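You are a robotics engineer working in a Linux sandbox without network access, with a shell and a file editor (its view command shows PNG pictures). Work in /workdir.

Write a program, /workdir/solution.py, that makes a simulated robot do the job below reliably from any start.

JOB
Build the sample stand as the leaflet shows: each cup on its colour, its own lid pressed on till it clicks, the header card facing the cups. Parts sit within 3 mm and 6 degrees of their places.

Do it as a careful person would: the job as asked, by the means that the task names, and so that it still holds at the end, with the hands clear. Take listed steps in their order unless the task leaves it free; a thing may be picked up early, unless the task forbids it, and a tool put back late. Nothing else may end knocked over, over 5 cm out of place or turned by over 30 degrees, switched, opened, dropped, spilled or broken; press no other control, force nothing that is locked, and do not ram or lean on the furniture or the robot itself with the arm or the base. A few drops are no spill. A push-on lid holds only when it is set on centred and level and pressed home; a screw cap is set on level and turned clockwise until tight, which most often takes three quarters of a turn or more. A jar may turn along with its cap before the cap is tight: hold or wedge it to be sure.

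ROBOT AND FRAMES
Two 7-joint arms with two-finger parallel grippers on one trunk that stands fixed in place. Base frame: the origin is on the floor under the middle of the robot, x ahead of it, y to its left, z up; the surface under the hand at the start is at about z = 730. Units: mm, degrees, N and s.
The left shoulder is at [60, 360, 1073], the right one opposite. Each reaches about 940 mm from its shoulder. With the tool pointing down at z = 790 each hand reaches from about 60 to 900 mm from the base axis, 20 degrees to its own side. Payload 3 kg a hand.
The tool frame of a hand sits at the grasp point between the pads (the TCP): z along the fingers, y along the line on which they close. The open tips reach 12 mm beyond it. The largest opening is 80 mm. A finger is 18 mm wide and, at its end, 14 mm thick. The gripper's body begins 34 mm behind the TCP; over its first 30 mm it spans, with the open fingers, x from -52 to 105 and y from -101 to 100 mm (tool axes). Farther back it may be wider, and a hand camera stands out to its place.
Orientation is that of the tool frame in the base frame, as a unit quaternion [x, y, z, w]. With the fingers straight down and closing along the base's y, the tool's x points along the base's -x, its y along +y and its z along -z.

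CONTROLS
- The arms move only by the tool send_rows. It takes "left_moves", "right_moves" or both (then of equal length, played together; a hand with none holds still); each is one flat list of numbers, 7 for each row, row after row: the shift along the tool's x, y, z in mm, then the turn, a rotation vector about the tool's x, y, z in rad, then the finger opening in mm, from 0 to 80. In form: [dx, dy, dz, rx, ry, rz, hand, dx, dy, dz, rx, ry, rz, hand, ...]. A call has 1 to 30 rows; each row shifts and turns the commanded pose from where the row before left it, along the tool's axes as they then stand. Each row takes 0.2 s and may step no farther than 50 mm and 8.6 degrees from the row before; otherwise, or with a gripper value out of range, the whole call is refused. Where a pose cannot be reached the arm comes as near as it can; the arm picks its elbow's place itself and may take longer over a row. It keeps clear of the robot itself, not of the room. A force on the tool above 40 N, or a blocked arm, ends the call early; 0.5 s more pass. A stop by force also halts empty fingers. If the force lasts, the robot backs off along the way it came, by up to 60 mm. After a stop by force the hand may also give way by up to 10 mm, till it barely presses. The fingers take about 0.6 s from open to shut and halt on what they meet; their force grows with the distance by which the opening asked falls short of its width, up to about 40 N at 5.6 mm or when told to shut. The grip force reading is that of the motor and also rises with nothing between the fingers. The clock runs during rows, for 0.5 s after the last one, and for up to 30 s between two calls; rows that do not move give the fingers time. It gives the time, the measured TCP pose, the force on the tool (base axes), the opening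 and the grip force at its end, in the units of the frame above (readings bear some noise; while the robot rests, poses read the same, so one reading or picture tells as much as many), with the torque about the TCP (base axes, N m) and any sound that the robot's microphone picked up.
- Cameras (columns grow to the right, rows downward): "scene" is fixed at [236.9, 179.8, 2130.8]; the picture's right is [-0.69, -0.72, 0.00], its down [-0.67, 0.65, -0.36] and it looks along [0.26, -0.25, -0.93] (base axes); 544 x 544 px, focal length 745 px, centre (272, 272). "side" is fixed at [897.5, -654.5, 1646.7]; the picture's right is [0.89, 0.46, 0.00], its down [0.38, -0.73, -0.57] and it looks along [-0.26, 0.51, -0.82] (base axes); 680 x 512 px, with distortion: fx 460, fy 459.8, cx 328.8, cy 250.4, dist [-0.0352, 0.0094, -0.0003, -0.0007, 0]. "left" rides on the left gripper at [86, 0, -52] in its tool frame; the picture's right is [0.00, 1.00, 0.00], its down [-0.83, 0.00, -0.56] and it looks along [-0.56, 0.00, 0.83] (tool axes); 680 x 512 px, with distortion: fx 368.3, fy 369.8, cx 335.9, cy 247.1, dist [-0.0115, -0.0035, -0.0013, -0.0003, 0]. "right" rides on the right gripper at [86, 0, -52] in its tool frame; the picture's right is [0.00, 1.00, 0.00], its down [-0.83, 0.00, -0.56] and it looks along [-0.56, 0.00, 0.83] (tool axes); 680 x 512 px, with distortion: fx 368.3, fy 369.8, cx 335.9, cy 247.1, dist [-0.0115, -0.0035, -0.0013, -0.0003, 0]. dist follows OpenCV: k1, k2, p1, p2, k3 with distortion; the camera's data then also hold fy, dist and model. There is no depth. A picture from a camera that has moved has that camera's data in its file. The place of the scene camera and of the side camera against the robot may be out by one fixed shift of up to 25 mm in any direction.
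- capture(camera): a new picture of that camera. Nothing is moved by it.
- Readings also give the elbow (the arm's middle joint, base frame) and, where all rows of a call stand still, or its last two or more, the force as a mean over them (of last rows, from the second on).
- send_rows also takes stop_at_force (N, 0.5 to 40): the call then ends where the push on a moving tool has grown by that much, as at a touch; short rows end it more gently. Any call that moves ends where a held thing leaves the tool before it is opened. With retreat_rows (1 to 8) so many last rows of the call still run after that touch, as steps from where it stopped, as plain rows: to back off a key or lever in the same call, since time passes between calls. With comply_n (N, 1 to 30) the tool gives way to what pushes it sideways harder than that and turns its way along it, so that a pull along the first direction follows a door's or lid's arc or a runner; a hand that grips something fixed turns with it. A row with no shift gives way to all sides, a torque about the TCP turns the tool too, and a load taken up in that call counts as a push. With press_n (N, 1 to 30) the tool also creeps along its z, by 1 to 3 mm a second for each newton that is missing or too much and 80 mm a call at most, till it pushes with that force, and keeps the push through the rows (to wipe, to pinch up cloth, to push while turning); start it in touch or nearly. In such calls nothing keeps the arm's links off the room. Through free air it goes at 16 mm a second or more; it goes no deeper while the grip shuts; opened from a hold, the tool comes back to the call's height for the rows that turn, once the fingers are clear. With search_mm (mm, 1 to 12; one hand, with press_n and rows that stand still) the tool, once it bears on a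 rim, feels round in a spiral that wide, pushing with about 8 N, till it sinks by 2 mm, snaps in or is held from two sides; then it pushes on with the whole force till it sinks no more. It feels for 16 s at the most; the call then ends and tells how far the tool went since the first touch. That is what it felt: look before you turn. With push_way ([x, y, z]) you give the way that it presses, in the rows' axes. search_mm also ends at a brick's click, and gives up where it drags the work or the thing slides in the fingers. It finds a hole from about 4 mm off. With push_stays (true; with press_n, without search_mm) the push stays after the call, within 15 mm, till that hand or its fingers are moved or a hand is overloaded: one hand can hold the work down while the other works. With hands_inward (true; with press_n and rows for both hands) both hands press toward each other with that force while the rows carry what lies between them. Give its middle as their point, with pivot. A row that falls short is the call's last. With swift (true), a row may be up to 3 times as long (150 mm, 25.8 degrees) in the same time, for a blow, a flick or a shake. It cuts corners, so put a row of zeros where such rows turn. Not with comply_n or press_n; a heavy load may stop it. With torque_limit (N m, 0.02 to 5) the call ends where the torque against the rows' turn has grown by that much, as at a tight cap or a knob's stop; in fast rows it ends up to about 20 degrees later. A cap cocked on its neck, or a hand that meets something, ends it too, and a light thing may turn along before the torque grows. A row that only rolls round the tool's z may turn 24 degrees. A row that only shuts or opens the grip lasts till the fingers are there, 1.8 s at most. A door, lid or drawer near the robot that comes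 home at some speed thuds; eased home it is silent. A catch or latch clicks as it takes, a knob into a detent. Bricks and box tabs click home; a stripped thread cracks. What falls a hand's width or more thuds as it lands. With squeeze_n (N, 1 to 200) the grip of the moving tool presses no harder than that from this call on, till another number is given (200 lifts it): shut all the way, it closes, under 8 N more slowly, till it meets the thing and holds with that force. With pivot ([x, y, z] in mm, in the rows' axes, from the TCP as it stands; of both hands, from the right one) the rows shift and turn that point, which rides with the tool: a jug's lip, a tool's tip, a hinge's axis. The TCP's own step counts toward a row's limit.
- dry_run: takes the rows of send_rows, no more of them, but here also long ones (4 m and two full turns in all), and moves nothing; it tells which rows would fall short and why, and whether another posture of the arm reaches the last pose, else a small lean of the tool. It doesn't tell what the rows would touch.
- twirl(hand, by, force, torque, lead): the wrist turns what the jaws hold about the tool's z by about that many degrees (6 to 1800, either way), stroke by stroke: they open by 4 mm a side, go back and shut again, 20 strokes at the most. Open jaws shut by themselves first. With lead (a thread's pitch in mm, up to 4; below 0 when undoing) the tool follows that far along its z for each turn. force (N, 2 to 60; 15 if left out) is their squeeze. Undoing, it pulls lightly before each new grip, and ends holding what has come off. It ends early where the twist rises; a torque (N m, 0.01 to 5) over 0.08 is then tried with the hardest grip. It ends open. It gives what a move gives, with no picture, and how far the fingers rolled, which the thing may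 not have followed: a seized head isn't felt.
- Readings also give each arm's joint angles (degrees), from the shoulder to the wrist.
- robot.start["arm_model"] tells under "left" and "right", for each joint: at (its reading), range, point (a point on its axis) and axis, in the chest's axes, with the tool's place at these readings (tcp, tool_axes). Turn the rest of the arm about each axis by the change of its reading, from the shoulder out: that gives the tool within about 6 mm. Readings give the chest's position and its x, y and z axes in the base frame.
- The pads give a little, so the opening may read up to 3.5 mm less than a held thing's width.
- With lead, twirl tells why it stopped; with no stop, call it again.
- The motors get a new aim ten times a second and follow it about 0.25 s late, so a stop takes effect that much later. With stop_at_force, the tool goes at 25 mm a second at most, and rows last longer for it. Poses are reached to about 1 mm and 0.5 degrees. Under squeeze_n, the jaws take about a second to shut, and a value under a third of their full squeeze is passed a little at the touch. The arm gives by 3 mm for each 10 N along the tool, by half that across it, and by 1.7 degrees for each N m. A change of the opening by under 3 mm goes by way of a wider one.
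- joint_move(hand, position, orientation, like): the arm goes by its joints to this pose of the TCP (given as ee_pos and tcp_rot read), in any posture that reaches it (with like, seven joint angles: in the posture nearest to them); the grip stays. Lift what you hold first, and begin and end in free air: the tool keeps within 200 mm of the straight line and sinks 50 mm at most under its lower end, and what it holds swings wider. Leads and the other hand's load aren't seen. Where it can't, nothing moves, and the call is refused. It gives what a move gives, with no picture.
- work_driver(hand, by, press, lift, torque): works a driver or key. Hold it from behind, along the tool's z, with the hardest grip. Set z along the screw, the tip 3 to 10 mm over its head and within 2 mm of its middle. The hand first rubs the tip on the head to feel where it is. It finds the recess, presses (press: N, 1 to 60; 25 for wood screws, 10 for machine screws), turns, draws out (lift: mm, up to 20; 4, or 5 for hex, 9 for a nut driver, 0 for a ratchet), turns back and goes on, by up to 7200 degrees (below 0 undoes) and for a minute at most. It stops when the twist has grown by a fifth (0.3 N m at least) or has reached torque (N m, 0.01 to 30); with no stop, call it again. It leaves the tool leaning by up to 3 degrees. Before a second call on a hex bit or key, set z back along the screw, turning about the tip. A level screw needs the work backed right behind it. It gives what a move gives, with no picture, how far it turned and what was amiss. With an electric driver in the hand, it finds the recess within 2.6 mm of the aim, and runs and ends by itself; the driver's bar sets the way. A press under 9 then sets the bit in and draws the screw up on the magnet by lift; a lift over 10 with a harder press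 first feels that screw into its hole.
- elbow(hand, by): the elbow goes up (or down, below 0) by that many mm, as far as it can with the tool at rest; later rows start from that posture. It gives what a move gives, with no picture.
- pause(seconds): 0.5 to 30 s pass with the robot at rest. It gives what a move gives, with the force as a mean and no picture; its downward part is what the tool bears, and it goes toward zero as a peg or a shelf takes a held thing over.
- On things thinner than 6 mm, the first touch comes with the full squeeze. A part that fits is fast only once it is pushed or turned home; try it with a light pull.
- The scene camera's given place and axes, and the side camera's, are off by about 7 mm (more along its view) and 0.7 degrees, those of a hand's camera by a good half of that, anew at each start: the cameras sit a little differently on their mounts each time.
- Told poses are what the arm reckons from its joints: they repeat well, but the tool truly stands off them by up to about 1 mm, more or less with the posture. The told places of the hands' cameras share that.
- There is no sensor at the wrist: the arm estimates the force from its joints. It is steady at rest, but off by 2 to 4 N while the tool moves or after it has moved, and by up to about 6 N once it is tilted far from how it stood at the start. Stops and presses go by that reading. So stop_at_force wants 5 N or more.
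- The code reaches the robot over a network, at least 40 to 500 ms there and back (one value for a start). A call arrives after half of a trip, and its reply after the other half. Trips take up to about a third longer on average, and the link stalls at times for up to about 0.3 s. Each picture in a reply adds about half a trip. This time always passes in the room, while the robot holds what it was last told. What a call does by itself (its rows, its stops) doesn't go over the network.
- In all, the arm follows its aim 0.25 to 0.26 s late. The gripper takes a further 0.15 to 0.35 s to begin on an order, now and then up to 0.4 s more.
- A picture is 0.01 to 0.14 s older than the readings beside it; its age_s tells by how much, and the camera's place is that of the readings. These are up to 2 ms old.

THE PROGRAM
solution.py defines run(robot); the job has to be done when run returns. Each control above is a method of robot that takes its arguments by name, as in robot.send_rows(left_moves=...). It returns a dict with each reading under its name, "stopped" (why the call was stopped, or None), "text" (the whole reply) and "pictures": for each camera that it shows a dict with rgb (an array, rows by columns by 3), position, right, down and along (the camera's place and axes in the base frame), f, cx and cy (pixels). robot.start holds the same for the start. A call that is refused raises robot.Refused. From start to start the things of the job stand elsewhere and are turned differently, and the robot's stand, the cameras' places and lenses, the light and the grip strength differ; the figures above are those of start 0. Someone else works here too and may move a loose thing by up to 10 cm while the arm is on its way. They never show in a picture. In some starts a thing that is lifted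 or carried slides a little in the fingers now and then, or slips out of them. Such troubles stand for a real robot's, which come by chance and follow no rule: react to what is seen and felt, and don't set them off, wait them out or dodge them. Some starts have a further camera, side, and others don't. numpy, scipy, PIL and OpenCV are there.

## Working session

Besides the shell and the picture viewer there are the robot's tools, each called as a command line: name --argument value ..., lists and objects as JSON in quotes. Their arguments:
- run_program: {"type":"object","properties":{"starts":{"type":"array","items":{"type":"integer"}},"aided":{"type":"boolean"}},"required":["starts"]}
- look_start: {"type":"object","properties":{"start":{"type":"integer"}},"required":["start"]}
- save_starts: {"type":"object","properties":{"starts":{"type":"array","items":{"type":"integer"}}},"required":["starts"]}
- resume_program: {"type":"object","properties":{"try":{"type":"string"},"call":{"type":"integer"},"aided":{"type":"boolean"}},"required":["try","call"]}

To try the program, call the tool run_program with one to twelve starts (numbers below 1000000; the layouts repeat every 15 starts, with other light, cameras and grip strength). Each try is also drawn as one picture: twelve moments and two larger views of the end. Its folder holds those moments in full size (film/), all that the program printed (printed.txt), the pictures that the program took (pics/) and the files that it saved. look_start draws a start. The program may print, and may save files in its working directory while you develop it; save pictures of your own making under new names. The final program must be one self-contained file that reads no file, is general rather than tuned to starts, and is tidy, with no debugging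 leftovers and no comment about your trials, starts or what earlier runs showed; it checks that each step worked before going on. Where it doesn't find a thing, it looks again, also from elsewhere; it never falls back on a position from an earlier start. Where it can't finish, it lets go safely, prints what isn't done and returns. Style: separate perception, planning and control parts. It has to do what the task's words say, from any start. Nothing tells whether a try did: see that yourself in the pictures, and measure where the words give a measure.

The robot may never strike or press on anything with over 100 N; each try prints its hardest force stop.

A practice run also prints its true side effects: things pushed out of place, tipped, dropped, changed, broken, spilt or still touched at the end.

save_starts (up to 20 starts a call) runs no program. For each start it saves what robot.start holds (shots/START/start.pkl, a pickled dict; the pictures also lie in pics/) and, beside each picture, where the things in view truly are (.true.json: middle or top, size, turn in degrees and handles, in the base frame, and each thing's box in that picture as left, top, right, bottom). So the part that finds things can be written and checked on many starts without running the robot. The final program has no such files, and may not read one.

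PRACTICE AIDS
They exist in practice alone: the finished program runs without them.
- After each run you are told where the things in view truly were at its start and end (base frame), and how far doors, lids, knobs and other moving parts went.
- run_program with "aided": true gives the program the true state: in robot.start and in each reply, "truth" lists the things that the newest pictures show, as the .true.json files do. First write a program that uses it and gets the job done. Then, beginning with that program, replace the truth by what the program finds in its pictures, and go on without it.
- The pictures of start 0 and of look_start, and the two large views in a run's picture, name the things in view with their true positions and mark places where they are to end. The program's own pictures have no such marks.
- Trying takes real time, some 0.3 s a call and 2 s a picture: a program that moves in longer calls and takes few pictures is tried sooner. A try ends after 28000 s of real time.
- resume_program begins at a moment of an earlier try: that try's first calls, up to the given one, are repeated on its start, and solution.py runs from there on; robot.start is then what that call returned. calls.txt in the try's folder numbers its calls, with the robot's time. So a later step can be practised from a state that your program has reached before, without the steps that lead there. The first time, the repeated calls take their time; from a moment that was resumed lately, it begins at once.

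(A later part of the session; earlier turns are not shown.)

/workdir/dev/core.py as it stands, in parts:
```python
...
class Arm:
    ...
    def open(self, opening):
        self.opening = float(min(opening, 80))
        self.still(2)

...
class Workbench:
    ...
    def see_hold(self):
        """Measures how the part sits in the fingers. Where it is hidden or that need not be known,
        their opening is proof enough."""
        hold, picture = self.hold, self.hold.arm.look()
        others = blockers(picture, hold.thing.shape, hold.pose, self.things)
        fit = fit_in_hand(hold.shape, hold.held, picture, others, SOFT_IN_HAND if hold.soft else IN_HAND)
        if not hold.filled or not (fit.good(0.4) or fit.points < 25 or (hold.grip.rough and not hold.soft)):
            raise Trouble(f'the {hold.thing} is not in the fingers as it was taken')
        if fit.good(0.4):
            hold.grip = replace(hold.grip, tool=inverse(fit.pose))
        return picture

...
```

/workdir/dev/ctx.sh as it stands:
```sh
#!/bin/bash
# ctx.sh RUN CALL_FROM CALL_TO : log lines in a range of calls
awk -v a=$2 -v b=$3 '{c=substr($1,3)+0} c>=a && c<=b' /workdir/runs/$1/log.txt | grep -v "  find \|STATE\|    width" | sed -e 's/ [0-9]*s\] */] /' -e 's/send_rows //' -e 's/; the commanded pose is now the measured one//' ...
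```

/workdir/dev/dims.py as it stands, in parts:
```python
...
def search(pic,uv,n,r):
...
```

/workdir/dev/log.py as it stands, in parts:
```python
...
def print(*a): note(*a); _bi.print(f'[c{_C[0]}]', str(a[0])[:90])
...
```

View /tmp/v.png

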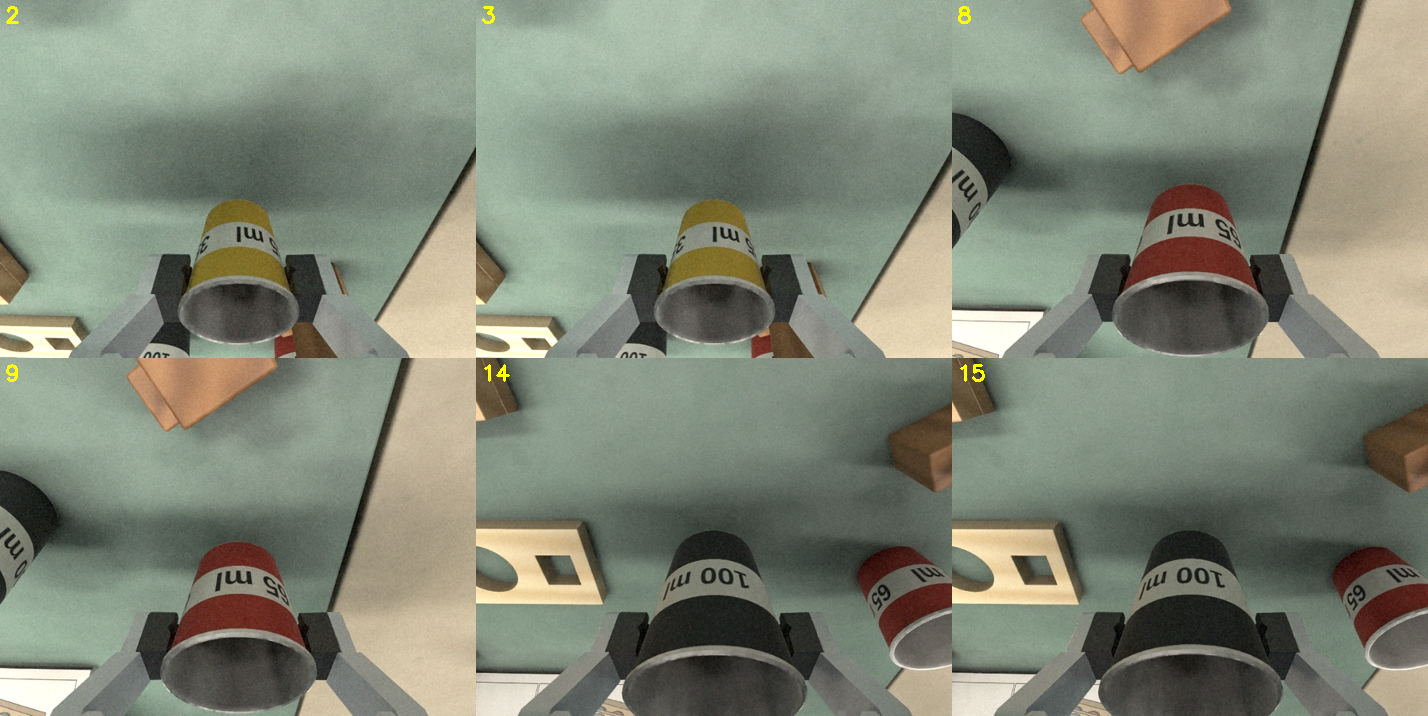

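```bash
cd /workdir; for r in runs/027* runs/030* runs/031* runs/032*; do echo "== $(basename $r)"; grep -h "SLIP\|Trouble\|LOST" $r/log.txt | sed -e 's/ p[0-9]* [0-9]*s\]/]/' -e 's/; the commanded.*//' -e 's/  */ /g' -e 's/Trouble: the //' -e 's/is not in the fingers as it was taken/NOT IN FINGERS/' -e 's/at \[[^]]*\] base frame//' | cut -c1-70 | head -14 | tr '\n' '|' ; echo; done
```

```text
== 027_start12
[c111] peg NOT IN FINGERS.|[c163] peg NOT IN FINGERS.|[c217] peg NOT IN FINGERS.|[c272] peg NOT IN FINGERS.|[c326] peg NOT IN FINGERS.|
== 027_start13
[c113] peg NOT IN FINGERS.|[c155] peg is not where it was.|[c205] peg NOT IN FINGERS.|[c260] peg NOT IN FINGERS.|[c314] peg NOT IN FINGERS.|
== 027_start19
[c65] left arm falls short of its goal.|[c167] right arm was stopped: stopped in row 10 (right hand): the held|[c206] fingers met something on the way to the peg.|[c251] peg NOT IN FINGERS.|[c308] stand is not where it was.|[c311] right arm was stopped: stopped in row 16 (right hand): the held|
== 027_start22
[c153] peg is not where it was.|[c253] left arm was stopped: stopped in row 18 (left hand): the held t|[c309] red cup is not to be seen.|[c363] red cup is not to be seen.|[c417] red cup is not to be seen.|[c471] red cup is not to be seen.|
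== 030_start12
[c273] yellow cup is not where it was.|[c275] right arm was stopped in row 7 (right hand): the force on the t|[c277] right arm was stopped in row 2 (right hand): the force on the t|[c279] right arm was stopped in row 2 (right hand): the force on the t|[c281] right arm was stopped in row 2 (right hand): the force on the t|
== 030_start13
[c339] stand is not where it was.|[c342] right arm was stopped in row 10 (right hand): the force on the |[c344] right arm was stopped in row 3 (right hand): the force on the t|[c346] right arm was stopped in row 3 (right hand): the force on the t|[c348] right arm was stopped in row 3 (right hand): the force on the t|
== 030_start15
[c109] fingers missed the peg.|[c265] blue cup is not where it was.|
== 030_start16
[c127] stand is not where it was.|[c210] SLIP peg  [ 192. -210. 13.] w 6.1|[c212] peg NOT IN FINGERS.|[c419] right arm falls short of its goal.|[c477] SLIP green lid  [ 99. -208. 15.] w 9.4|[c479] green lid NOT IN FINGERS.|
== 030_start17
[c126] shelf does not go into its place.|[c171] stand is not where it was.|[c207] LOST black cup (pictures up to 71)|[c419] right arm falls short of its goal.|[c502] right arm falls short of its goal.|[c504] right arm falls short of its goal.|[c506] right arm falls short of its goal.|[c508] right arm falls short of its goal.|[c510] right arm falls short of its goal.|
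== 030_start18
[c236] SLIP black cup  [168. 168. 20.] w 50.8|[c238] black cup NOT IN FINGERS.|[c286] black cup is not where it was.|[c394] yellow cup is not where it was.|[c397] yellow lid NOT IN FINGERS.|[c400] yellow lid NOT IN FINGERS.|[c403] yellow lid NOT IN FINGERS.|[c406] yellow lid NOT IN FINGERS.|
== 030_start19
[c55] LOST peg (pictures up to 24)|[c157] right arm falls short of its goal.|[c160] right arm falls short of its goal.|[c163] right arm falls short of its goal.|[c166] right arm falls short of its goal.|[c169] right arm falls short of its goal.|
== 030_start21
[c261] blue cup NOT IN FINGERS.|[c422] stand is not where it was.|[c488] LOST green lid (pictures up to 143)|[c511] red cup is not where it was.|[c514] red lid NOT IN FINGERS.|[c517] red lid NOT IN FINGERS.|[c520] red lid NOT IN FINGERS.|[c523] red lid NOT IN FINGERS.|
== 030_start22
[c243] yellow cup does not go into its place.|[c407] black cup NOT IN FINGERS.|[c474] LOST black cup (pictures up to 147)|[c601] stand is not where it was.|[c694] card does not go into its place.|
== 030_start24
[c126] stand is not where it was.|[c198] LOST yellow lid (pictures up to 64)|[c198] LOST red lid (pictures up to 64)|[c209] stand is not where it was.|[c269] stand is not where it was.|[c327] peg NOT IN FINGERS.|[c330] peg NOT IN FINGERS.|
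== 030_start25
[c323] stand is not where it was.|[c326] right arm was stopped in row 9 (right hand): the force on the t|[c328] right arm was stopped in row 5 (right hand): the force on the t|[c394] LOST red lid (pictures up to 117)|[c394] Trouble: no hand can take the blue lid to its place.|[c434] Trouble: no hand can take the blue lid to its place.|[c474] Trouble: no hand can take the blue lid to its place.|[c514] Trouble: no hand can take the blue lid to its place.|[c554] Trouble: no hand can take the blue lid to its place.|
== 030_start5
[c232] green cup is not where it was.|[c359] SLIP black cup  [ -15. -124. 20.] w 51.5|[c361] black cup NOT IN FINGERS.|[c461] SLIP green lid  [ 147. -153. 15.] w 18.5|[c463] green lid NOT IN FINGERS.|[c587] fingers missed the black lid.|
== 031_start17
[c282] blue cup NOT IN FINGERS.|[c360] blue cup is not where it was.|[c432] blue cup is not where it was.|[c503] blue cup is not where it was.|[c575] blue cup is not where it was.|[c647] blue cup is not where it was.|
== 031_start24
[c168] fingers missed the peg.|[c302] SLIP green cup  [-209. -121. -0.] w 40.4|[c363] blue cup NOT IN FINGERS.|[c454] SLIP blue cup  [ 68. -157. 15.] w 48.5|[c458] blue cup NOT IN FINGERS.|[c536] blue cup is not where it was.|[c606] blue cup is not where it was.|[c677] blue cup is not where it was.|[c748] blue cup is not where it was.|
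== 032_start12
[c163] peg is not where it was.|[c496] SLIP blue lid  [ -33. -224. 16.] w 0.0|[c498] blue lid NOT IN FINGERS.|
== 032_start13

== 032_start17
[c290] black cup NOT IN FINGERS.|[c353] Trouble: no hand can take the black cup to its place.|[c413] Trouble: no hand can take the black cup to its place.|[c470] Trouble: no hand can take the black cup to its place.|[c530] Trouble: no hand can take the black cup to its place.|[c587] Trouble: no hand can take the black cup to its place.|
== 032_start18
[c268] blue cup is not where it was.|[c416] SLIP green lid  [ -21. -247. 16.] w 0.0|[c418] green lid NOT IN FINGERS.|
== 032_start19

== 032_start21
[c349] black cup NOT IN FINGERS.|
== 032_start22
[c495] SLIP black lid  [-193. 141. 14.] w 34.9|[c497] black lid NOT IN FINGERS.|
== 032_start24
[c157] fingers missed the peg.|[c273] SLIP yellow cup  [-133. -6. 62.] w 39.1|[c275] yellow cup NOT IN FINGERS.|[c379] LOST yellow cup (pictures up to 99)|[c394] SLIP green cup  [-66. -58. 67.] w 38.5|[c396] green cup NOT IN FINGERS.|[c485] green cup NOT IN FINGERS.|[c597] SLIP red cup  [-138. 136. 20.] w 45.2|[c599] red cup NOT IN FINGERS.|[c686] red cup NOT IN FINGERS.|[c928] base is not where it was.|[c1023] base is not where it was.|[c1119] base is not where it was.|[c1214] base is not where it was.|
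== 032_start25
[c161] fingers missed the peg.|[c305] green cup NOT IN FINGERS.|[c598] base is not where it was.|[c715] LOST card (pictures up to 169)|
== 032_start26
[c115] SLIP shelf  [ 1. -94. 55.] w 5.1|[c117] shelf NOT IN FINGERS.|[c491] SLIP blue cup  [395. 32. 14.] w 47.8|[c492] blue cup NOT IN FINGERS.|[c576] SLIP blue cup  [ 120. -111. 19.] w 45.1|[c578] blue cup NOT IN FINGERS.|[c685] SLIP black cup  [155. 108. 19.] w 52.0|[c687] black cup NOT IN FINGERS.|
== 032_start29
[c174] stand is not where it was.|
== 032_start38
[c334] black cup NOT IN FINGERS.|[c584] card has not stayed in its place.|
```

```bash
cd /workdir; dev/ctx.sh 032_start24 145 158 170; echo; dev/ctx.sh 032_start25 150 162 170; echo; dev/ctx.sh 032_start29 160 175 170; echo; dev/ctx.sh 032_start38 565 586 170; for r in 18 25; do grep -n "force on the tool" runs/032_start$r/log.txt | cut -c1-220; done
```

```text
[c145 p36] hand peg agree 0.81/52 moved [ 0.02 -0. 0.07 -0.01 0.14 -0. ]
[c145 p36] follow stand agree 0.72/285 moved [ 0. 0.05 -0.02 -0. 0. -0.01]
[c145 p36] misfit peg 0.63 [-0.18 0.08 0.36 0.45 0.03 0.06]
[c149 p37] follow stand agree 0.86/440 moved [-0.06 -0.11 -0.01 0.01 0. -0.02]
[c149 p37] see peg agree 0.85/78 moved [ 0.13 -0.15 0.09 -0.02 0.09 -0.08]
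[c149 p37] misfit peg 0.77 [-0.12 -0.26 0.47 0.44 0.13 0. ]
[c149 p37] see peg agree 0.81/79 moved [-0.02 -0.14 0. -0. 0. 0.03]
[c150 p37] TAKE peg right cost 6.6 at [ 725. -153. 743.] lean 0 roll 56 w 8.8 33 [-12.1, 34.9, 36.9, 113.2, -32.7, 40.8, 46.8]
[c153 p38] see peg agree 0.96/162 moved [-0.28 0.11 0.2 -0. -0. 0.08]
[c155 p38] settle [-0.31 -0.32 -0.87 0.16 0.04 -0.09]
[c156 p38] feel short -0.33 F [1.8 0.8 1.1]
[c157 p38] shut 0.0 25.4
[c157 p38] Trouble: the fingers missed the peg.
[c157 p38] still held False
[c157 p38] still held False
[c157 p38] still held False

[c151 p38] follow stand agree 0.69/454 moved [-0.22 -0.06 -0.02 -0. 0. 0.02]
[c151 p38] see peg agree 0.71/78 moved [-0.26 0.26 -0.01 0.02 -0.01 -0.05]
[c151 p38] misfit peg 1.64 [ 0.24 0.77 1.28 -0.24 0.06 0. ]
[c151 p38] see peg agree 0.71/77 moved [-0.06 0.05 -0. 0. -0. 0.01]
[c154 p38] TAKE peg right cost 4.3 at [ 593. -212. 744.] lean 0 roll -76 w 8.8 23 [-38.9, -26.7, 13.6, 153.0, 7.7, 53.6, -31.7]
[c157 p39] see peg agree 0.85/124 moved [ 0.07 0.01 0.1 0. 0. -0.21]
[c159 p39] settle [-0.05 0.21 0.46 -0.2 0.26 0.32]
[c160 p39] feel short 0.04 F [ 0.1 -0.2 -0.6]
[c161 p39] shut 0.0 0.0
[c161 p39] Trouble: the fingers missed the peg.
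[c161 p39] still held False
[c161 p39] still held False
[c161 p39] still held False

[c160 p38] feel short 0.0 F [-0.7 0.3 0.6]
[c161 p38] shut 8.4 21.0
[c163 p39] hand peg agree 0.49/99 moved [ 4.62 -0.12 -4.05 0.02 -25.71 -0.1 ]
[c163 p39] lifted peg 8.4 20.8
[c166 p40] hand peg agree 0.51/99 moved [-0.03 -0.04 0.03 0.03 -0.52 -0.09]
[c166 p40] follow stand agree 0.84/307 moved [ 0.07 0.04 -0.06 -0.01 0. -0.03]
[c166 p40] see upright agree 0.72/82 moved [ 0.03 -0. 0. 0. -0. -0. ]
[c172 p40] settle [ 0.51 -0.32 0.23 0.12 0.1 -0.26]
[c173 p40] {'stop_at_force': 6.0} stopped in row 12 (left hand): touch
[c173 p40] feel short 13.5 F [ 0.7 -0.9 -0.5]
[c174 p41] hand peg agree 0.53/97 moved [-1.29 0.16 0.08 0.04 25.21 -0.13]
[c174 p41] follow stand agree 0.28/368 moved [-0.83 -1.8 -0.08 -0. -0. 0.17]
[c174 p41] Trouble: the stand is not where it was.
[c175 p41] still held True

[c567 p132] hand card agree 0.94/136 moved [-0.02 0.07 0.62 -0.09 -0.24 -0.05]
[c570 p133] hand card agree 0.88/138 moved [-0.02 0.02 0.25 -0. 0.01 -0.01]
[c570 p133] follow stand agree 0.74/626 moved [ 0.12 -0.19 0.3 0. -0.01 -0.03]
[c570 p133] see base agree 1.00/15 moved [ 0.3 -0.15 0. 0. 0. -0.04]
[c576 p133] settle [ 0.27 0.11 -0.8 0.04 0.1 -0.09]
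[c577 p133] {'stop_at_force': 6.0} stopped in row 6 (right hand): touch
[c577 p133] feel short 1.6 F [-0.2 0.6 0.8]
[c578 p134] hand card agree 0.86/126 moved [-0.01 -0.03 -0.26 -0.01 0.06 0.01]
[c578 p134] follow stand agree 0.75/495 moved [-0.07 0.26 -0.2 -0. -0.01 0.03]
[c578 p134] misfit card 0.3 [-0.07 -0.24 0.03 -0.02 0.03 -0.04]
[c582 p135] follow stand agree 0.66/897 moved [ 0.07 -0.36 -0.12 -0. -0. 0.02]
[c582 p135] see card agree 0.88/251 moved [ 0.54 -0.34 -0.06 -3.07 -0.09 -0.09]
[c582 p135] misfit card 6.16 [ 0.41 -0.22 0.1 -3.09 -0.06 -0.15]
[c584 p136] see card agree 0.93/487 moved [ 0.97 -0.21 0.61 -3. -0.24 -0.21]
[c584 p136] misfit card 6.34 [ 0.84 -0.09 0.76 -3.02 -0.21 -0.27]
[c584 p136] Trouble: the card has not stayed in its place.
[c584 p136] still held False
[c584 p136] still held False
[c584 p136] still held False
327:[c400 p98 1056s]   send_rows {'press_n': 14} stopped in row 5 (right hand): the force on the tool passed its limit at 40 N (the readings are from after the stop); the commanded pose is now the measured one
429:[c562 p133 1508s]   send_rows {'stop_at_force': 7} stopped in row 7 (right hand): the force on the tool passed its limit at 40 N (the readings are from after the stop); the commanded pose is now the measured one
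```

```bash
cd /workdir; dev/ctx.sh 032_start18 394 404 170; echo;  dev/ctx.sh 032_start25 556 568 170; echo; dev/ctx.sh 032_start24 158 225 170 | grep -i "take\|peg" | head; grep "find peg" runs/032_start24/log.txt | head -4;  grep "find peg" runs/032_start25/log.txt | head -4; cd dev; python3 view.py 032_start29 39 40 41 42
```

```text
[c396 p98] hand yellow lid agree 0.88/133 moved [ 0.07 -0.01 -0. 0.01 0.23 -0. ]
[c396 p98] follow stand agree 0.83/704 moved [-0.27 0.67 0.34 -0.01 -0.01 -0.01]
[c396 p98] see yellow cup agree 0.84/94 moved [-0.25 -0.13 0. 0. -0. 0. ]
[c398 p98] settle [ 0.17 -0.17 0.26 0.01 0.29 -0.21]
[c399 p98] {'stop_at_force': 5} heard: snap | stopped in row 5 (right hand): touch
[c399 p98] feel short 2.4 F [-0.8 0.3 0.5]
[c400 p98] {'press_n': 14} stopped in row 5 (right hand): the force on the tool passed its limit at 40 N (the readings are from after the stop)
[c400 p98] press 14 None [354.7 -98.8 800. ] F [-0.9 0.1 1.6] w 43.3
[c404 p99] follow stand agree 0.85/1371 moved [ 0.31 -0.33 -0.1 -0.02 -0.03 0. ]
[c404 p99] see yellow lid agree 0.77/159 moved [-0.23 -0.07 -0.16 0. 0.08 0. ]
[c404 p99] misfit yellow lid 0.31 [-0.23 -0.07 -0.16 0. 0.08 0. ]
[c404 p99] see yellow lid agree 0.75/159 moved [-0.09 -0.01 -0. -0. 0. 0. ]

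[c558 p133] see black lid agree 0.75/153 moved [ 0.28 -0.17 0. -0. -0. 0. ]
[c561 p133] settle [ 0.29 -0.01 -0.14 0.27 0.21 0.09]
[c562 p133] {'stop_at_force': 7} stopped in row 7 (right hand): the force on the tool passed its limit at 40 N (the readings are from after the stop)
[c562 p133] feel short -0.36 F [-0.1 -2. -2.2]
[c563 p133] shut 58.0 20.3
[c565 p134] hand black lid agree 0.77/137 moved [-0.09 -0.36 -0.03 -0.1 -0.7 0. ]
[c565 p134] lifted black lid 58.0 20.5

[c223 p56] see peg agree 0.87/1156 moved [-0.14 -0.11 -0.6 0.08 -0.24 0.33]
[c224 p56] TAKE peg right cost 7.7 at [ 761. -165. 743.] lean 0 roll 136 w 8.8 23 [2.0, 20.1, 17.0, 106.3, -6.8, 54.9, -143.3]
[c50 p14 214s]   find peg 3.73 (array([500.9, -48.2, 729.4]), np.float64(62.3))
[c50 p14 215s]   find peg 3.56 (array([ 725.7, -176.4,  729.4]), np.float64(0.9))
[c223 p56 610s]   find peg 4.0 (array([ 783. , -158. ,  729.4]), np.float64(106.5))
[c50 p14 196s]   find peg 2.84 (array([765. , 143.4, 729.8]), np.float64(97.2))
[c50 p14 199s]   find peg 2.41 (array([ 571.2, -205.6,  729.8]), np.float64(74.6))
[c228 p57 626s]   find peg 2.99 (array([ 640.4, -162.4,  729.9]), np.float64(77.7))
```

View /tmp/v.png

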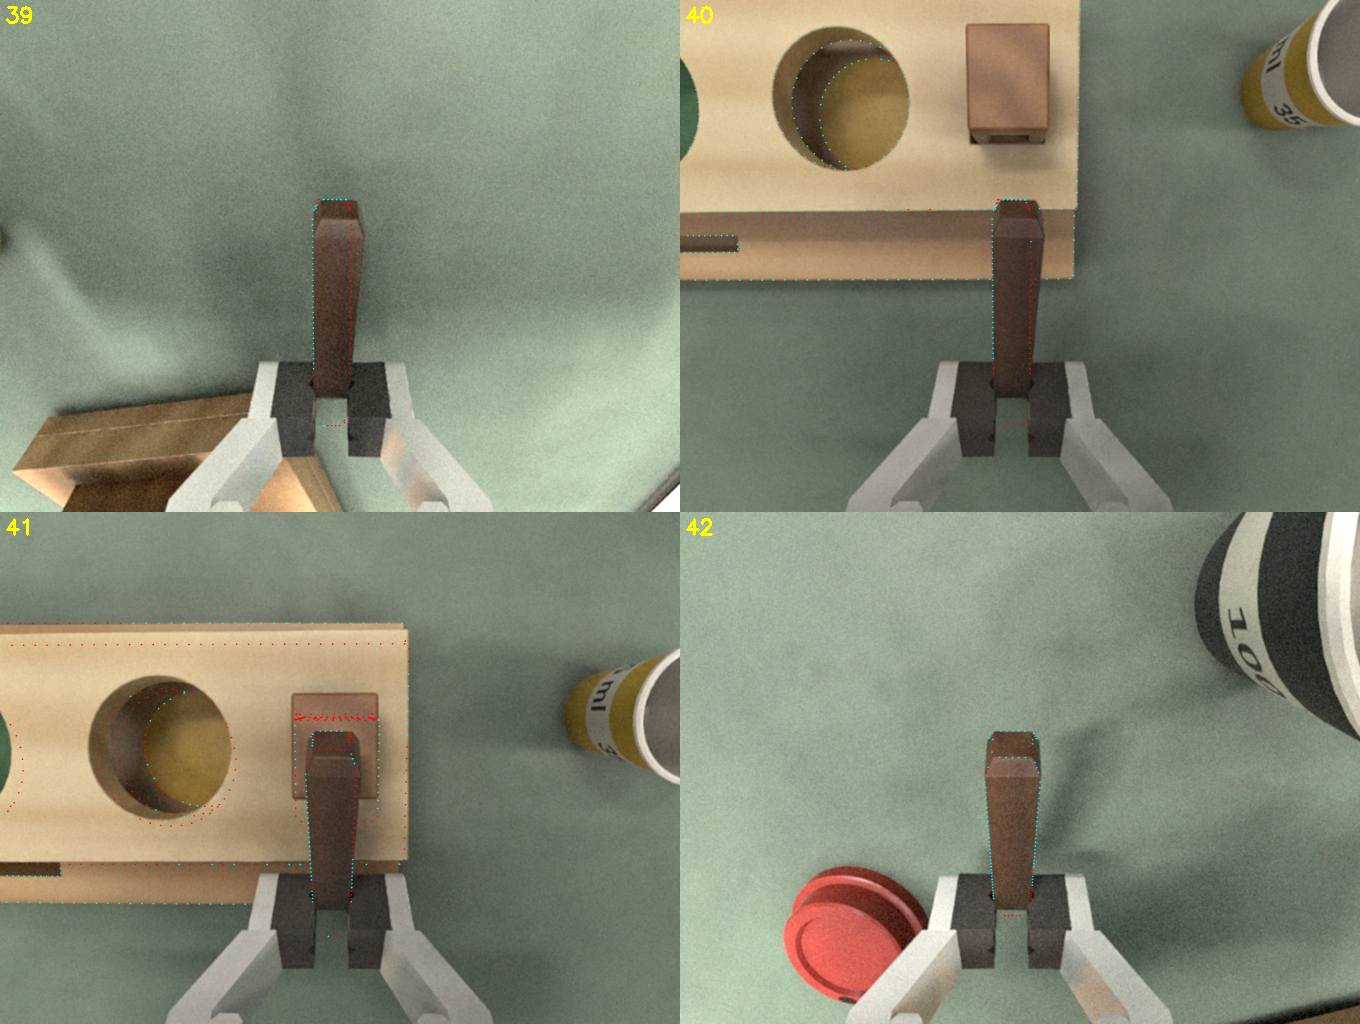

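```bash
cd /workdir; python3 - <<'EOF'
import re,glob,collections,numpy as np
d=collections.defaultdict(list)
for r in glob.glob('runs/032*/log.txt'):
    for l in open(r):
        m=re.search(r'hand (?:\w+ )?(\w+) agree ([\d.]+)/(\d+)',l)
        if m: d[m[1]].append((float(m[2]),int(m[3]),r[10:17],l.split()[1]))
for k,v in d.items():
    a=np.array([x[0] for x in v]); print(k,len(v),np.quantile(a,[.05,.1,.25,.5]).round(2),[f'{x[0]}/{x[1]} {x[2][5:]}{x[3]}' for x in sorted(v) if 0.25<x[0]<0.66][:22])
EOF
grep -h "misfit card" runs/032*/log.txt | cut -c1-120 | awk '{print $6,$7,$8,$9,$10,$11,$12,$13}' | head -30
```

```text
upright 90 [0.76 0.77 0.8  0.84] []
shelf 41 [0.84 0.85 0.89 0.95] []
peg 151 [0.55 0.68 0.78 0.87] ['0.34/125 2/p49', '0.34/126 2/p48', '0.49/99 9/p39', '0.5/10 9/p49', '0.5/10 9/p50', '0.51/99 9/p40', '0.53/97 9/p41', '0.58/96 5/p59', '0.6/104 1/p42', '0.63/60 2/p59', '0.63/98 3/p39', '0.64/53 2/p70']
cup 241 [0.41 0.45 0.56 0.62] ['0.39/137 4/p127', '0.39/139 5/p75', '0.39/142 4/p180', '0.39/155 8/p80', '0.39/166 1/p83', '0.41/195 6/p138', '0.42/141 4/p151', '0.42/181 8/p78', '0.43/142 2/p71', '0.43/152 8/p89', '0.43/167 2/p100', '0.43/188 1/p63', '0.43/188 1/p64', '0.43/188 5/p73', '0.43/192 8/p79', '0.45/132 7/p47', '0.45/177 8/p77', '0.45/192 4/p178', '0.45/192 5/p111', '0.46/201 3/p71', '0.46/201 9/p92', '0.47/188 1/p62']
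lid 164 [0.66 0.7  0.75 0.82] ['0.26/117 8/p102', '0.53/139 2/p142', '0.61/139 2/p143', '0.62/137 9/p99', '0.63/139 9/p109']
card 87 [0.81 0.85 0.9  0.95] []
1.43 [-0.87 0.15 -1.05 -0.02 0.05 0.02] 
3.04 [-2.62 -0.6 -0.87 -0.26 0.42 0.11] 
1.78 [-1.69 0.27 0.38 0.07 0.09 0.03] 
1.37 [-0.58 -0.56 -0.36 -0.24 0.35 -0.24] 
1.61 [-0.77 0.5 -0.2 0.64 0.54 -0.33] 
3.66 [ 0. -0.2 3.53 -0.07 0.08 0.06]
3.96 [ 0.56 -0.29 3.5 -0.21 0.23 0.09]
1.61 [-0.14 0.38 1.4 0.14 -0.12 -0.04] 
1.21 [ 0.02 -0.34 -0.75 0.15 -0.14 -0.29]
1.29 [ 0.25 -0.34 -0.7 0.01 0.08 -0.4
2.09 [-0.88 0. 1.68 -0.04 0.15 0.11] 
2.93 [ 1.79 -0.18 2.28 -0.13 -0.02 0.18]
1.09 [-0.04 -0.14 -0.82 -0.21 -0.13 -0.02] 
1.68 [ 0.38 -0.15 -0.97 -0.22 -0.43 0.19]
1.53 [ 0.05 0.28 -0.66 -0.12 -0.36 -0.18]
1.66 [ 0.15 -0.33 -0.98 0.03 -0.35 0.1
1.25 [-0.12 -0.13 -0.8 0.02 -0.12 0.38] 
1.1 [ 0.55 0.19 -0.68 -0.12 -0.17 -0.04]
0.66 [ 0.01 0.09 -0.44 -0.1 0.02 0.12]
1.06 [ 0.04 0.27 -0.57 -0.24 -0.05 0.13]
2.41 [ 0.93 0.82 2.02 0.09 -0.01 -0.08]
3.85 [ 1.91 0.62 2.45 0.01 -0.62 -0.12]
2.12 [ 0.5 1.05 1.69 0.22 -0.11 -0.22]
1.47 [ 0.18 -0.35 0.98 0.09 0.17 0.07]
1.64 [ 0.44 -1.13 0.51 -0.05 0.21 0.07]
0.3 [-0.07 -0.24 0.03 -0.02 0.03 -0.04] 
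6.16 [ 0.41 -0.22 0.1 -3.09 -0.06 -0.15]
6.34 [ 0.84 -0.09 0.76 -3.02 -0.21 -0.27]
6.05 [ 0.26 -0.21 0.65 -3.08 0.02 -0.05]
0.74 [-0.06 0.07 0.42 0.11 0.18 -0.17] 
```

```bash
cd /workdir/dev; cat view.py t23.py st.py; cd ..; grep -n "SLIP\|NOT IN\|not in the fingers\|LOST\|STATE" runs/032_start24/log.txt | sed -n 5,12p | cut -c1-150;  grep -n "SLIP\|not in the fingers\|LOST\|STATE\|find blue cup\|not where" runs/031_start17/log.txt | tail -14 | cut -c1-150; grep -n "SLIP\|not in the fingers\|LOST\|STATE\|find blue cup\|not where" runs/031_start24/log.txt | tail -14 | cut -c1-150
```

```text
from data import *
import sys
def loadpic(run,n):
    d=pickle.load(open(f'/workdir/runs/{run}/p{n}.pkl','rb'))
    cam=Camera(); cam.correction=d['corr']; cam.table_tint=d['tint']
    T=d['told']; data=dict(position=T[:3,3],right=T[:3,0],down=T[:3,1],along=T[:3,2],f=d['focal'][0],fy=d['focal'][1],cx=d['centre'][0]+.4,cy=d['centre'][1]+.4,dist=d['dist'],rgb=cv2.imdecode(d['rgb'],1))
    p=Picture(data,cam,d['tool'],d['opening']); p.side=d['side']; return p
def shape_of(k,c): return globals()[k+'_shape'](*([c] if c else []))
def fits(run,n,p):
    out=[]
    for f in sorted(glob.glob(f'/workdir/runs/{run}/f{n}_*.pkl')):
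        d=pickle.load(open(f,'rb')); out.append((Group([(base_shape(),np.eye(4))]+[(shape_of(k,c),q) for k,c,q in d['members']]) if d['kind']=='stand' else shape_of(d['kind'],d['colour']),p.hand@d['pose'] if '_hand_' in f else d['pose']))
    return out
def show(run,n,scale=1):
    p=loadpic(run,n); F=fits(run,n,p)
    im=overlay(p,[(s,q,[o for o in F if o[0] is not s]) for s,q in F],2)
    im=cv2.resize(im,None,fx=scale/2,fy=scale/2,interpolation=cv2.INTER_AREA); cv2.putText(im,str(n),(5,22),0,.7,(255,255,0),2); return im
if __name__=='__main__':
    ns=sys.argv[2:]; mosaic([show(sys.argv[1],int(n),1.5 if len(ns)==1 else 1 if len(ns)<5 else .7) for n in ns],1 if len(ns)==1 else 2 if len(ns)<5 else 3,'/tmp/v.png')
# crops around a world point in a range of pictures: t23.py RUN from to x y z [size]
from view import *
import sys
run,a,b=sys.argv[1],int(sys.argv[2]),int(sys.argv[3]); pt=np.array(list(map(float,sys.argv[4:7]))); size=int(sys.argv[7]) if len(sys.argv)>7 else 60
ims=[]
for n in range(a,b+1):
    p=loadpic(run,n); u,ok=p.project(pt)
    if not ok: continue
    im=cv2.copyMakeBorder(bright(p.rgb),size,size,size,size,0); c=u.astype(int)
    im=cv2.resize(im[c[1]:c[1]+2*size,c[0]:c[0]+2*size],(240,240),interpolation=cv2.INTER_CUBIC); cv2.putText(im,f'{n} {p.side[0]}',(3,16),0,.55,(255,255,0),2); ims.append(im)
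mosaic(ims[:15],5,'/tmp/v.png')
from data import *
import time
_src=open('/workdir/dev/log.py').read(); import pickle as _pk
exec(_src[_src.index('def load_state'):_src.index('_oldplay =')])
class R: start={s+'_joint angles':[0]*7 for s in SIDES}
def bench(path):
    b=Assembly(R()); load_state(b,open('/workdir/runs/'+path,'rb').read()); return b
122:[c149 p37 462s] STATE 149
151:[c223 p56 613s] STATE 223
184:[c253 p64 699s] STATE 253
197:[c273 p67 747s] SLIP yellow cup at [612. 194. 792.] base frame [-133.   -6.   62.] w 39.1
200:[c275 p68 752s] Trouble: the yellow cup is not in the fingers as it was taken.
223:[c379 p99 1069s] STATE 379
224:[c379 p99 1069s] LOST yellow cup (pictures up to 99)
234:[c394 p101 1124s] SLIP green cup at [557. 129. 796.] base frame [-66. -58.  67.] w 38.5
180:[c205 p50 614s] STATE 205
206:[c232 p56 714s] STATE 232
231:[c259 p62 786s] STATE 259
252:[c282 p67 849s] Trouble: the blue cup is not in the fingers as it was taken.
277:[c354 p88 1005s] STATE 354
280:[c360 p89 1030s] Trouble: the blue cup is not where it was.
304:[c426 p107 1163s] STATE 426
307:[c432 p108 1194s] Trouble: the blue cup is not where it was.
330:[c497 p126 1343s] STATE 497
333:[c503 p127 1371s] Trouble: the blue cup is not where it was.
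357:[c569 p145 1517s] STATE 569
360:[c575 p146 1546s] Trouble: the blue cup is not where it was.
384:[c641 p164 1693s] STATE 641
387:[c647 p165 1721s] Trouble: the blue cup is not where it was.
311:[c454 p106 1134s] SLIP blue cup at [453.  -0. 744.] base frame [  68. -157.   15.] w 48.5
317:[c458 p108 1143s] Trouble: the blue cup is not in the fingers as it was taken.
324:[c530 p129 1294s]   find blue cup 2.39 (array([449. ,  -2.3, 729.5]), np.float64(-1.1))
339:[c530 p129 1300s] STATE 530
342:[c536 p130 1327s] Trouble: the blue cup is not where it was.
348:[c600 p148 1449s]   find blue cup 1.04 (array([450.8,  -3.4, 729.5]), np.float64(0.0))
363:[c600 p148 1455s] STATE 600
366:[c606 p149 1481s] Trouble: the blue cup is not where it was.
373:[c671 p167 1607s]   find blue cup 1.01 (array([450.9,  -3.2, 729.5]), np.float64(0.0))
388:[c671 p167 1614s] STATE 671
391:[c677 p168 1643s] Trouble: the blue cup is not where it was.
398:[c742 p186 1768s]   find blue cup 1.09 (array([451.1,  -3.4, 729.5]), np.float64(-0.0))
413:[c742 p186 1775s] STATE 742
416:[c748 p187 1804s] Trouble: the blue cup is not where it was.
```

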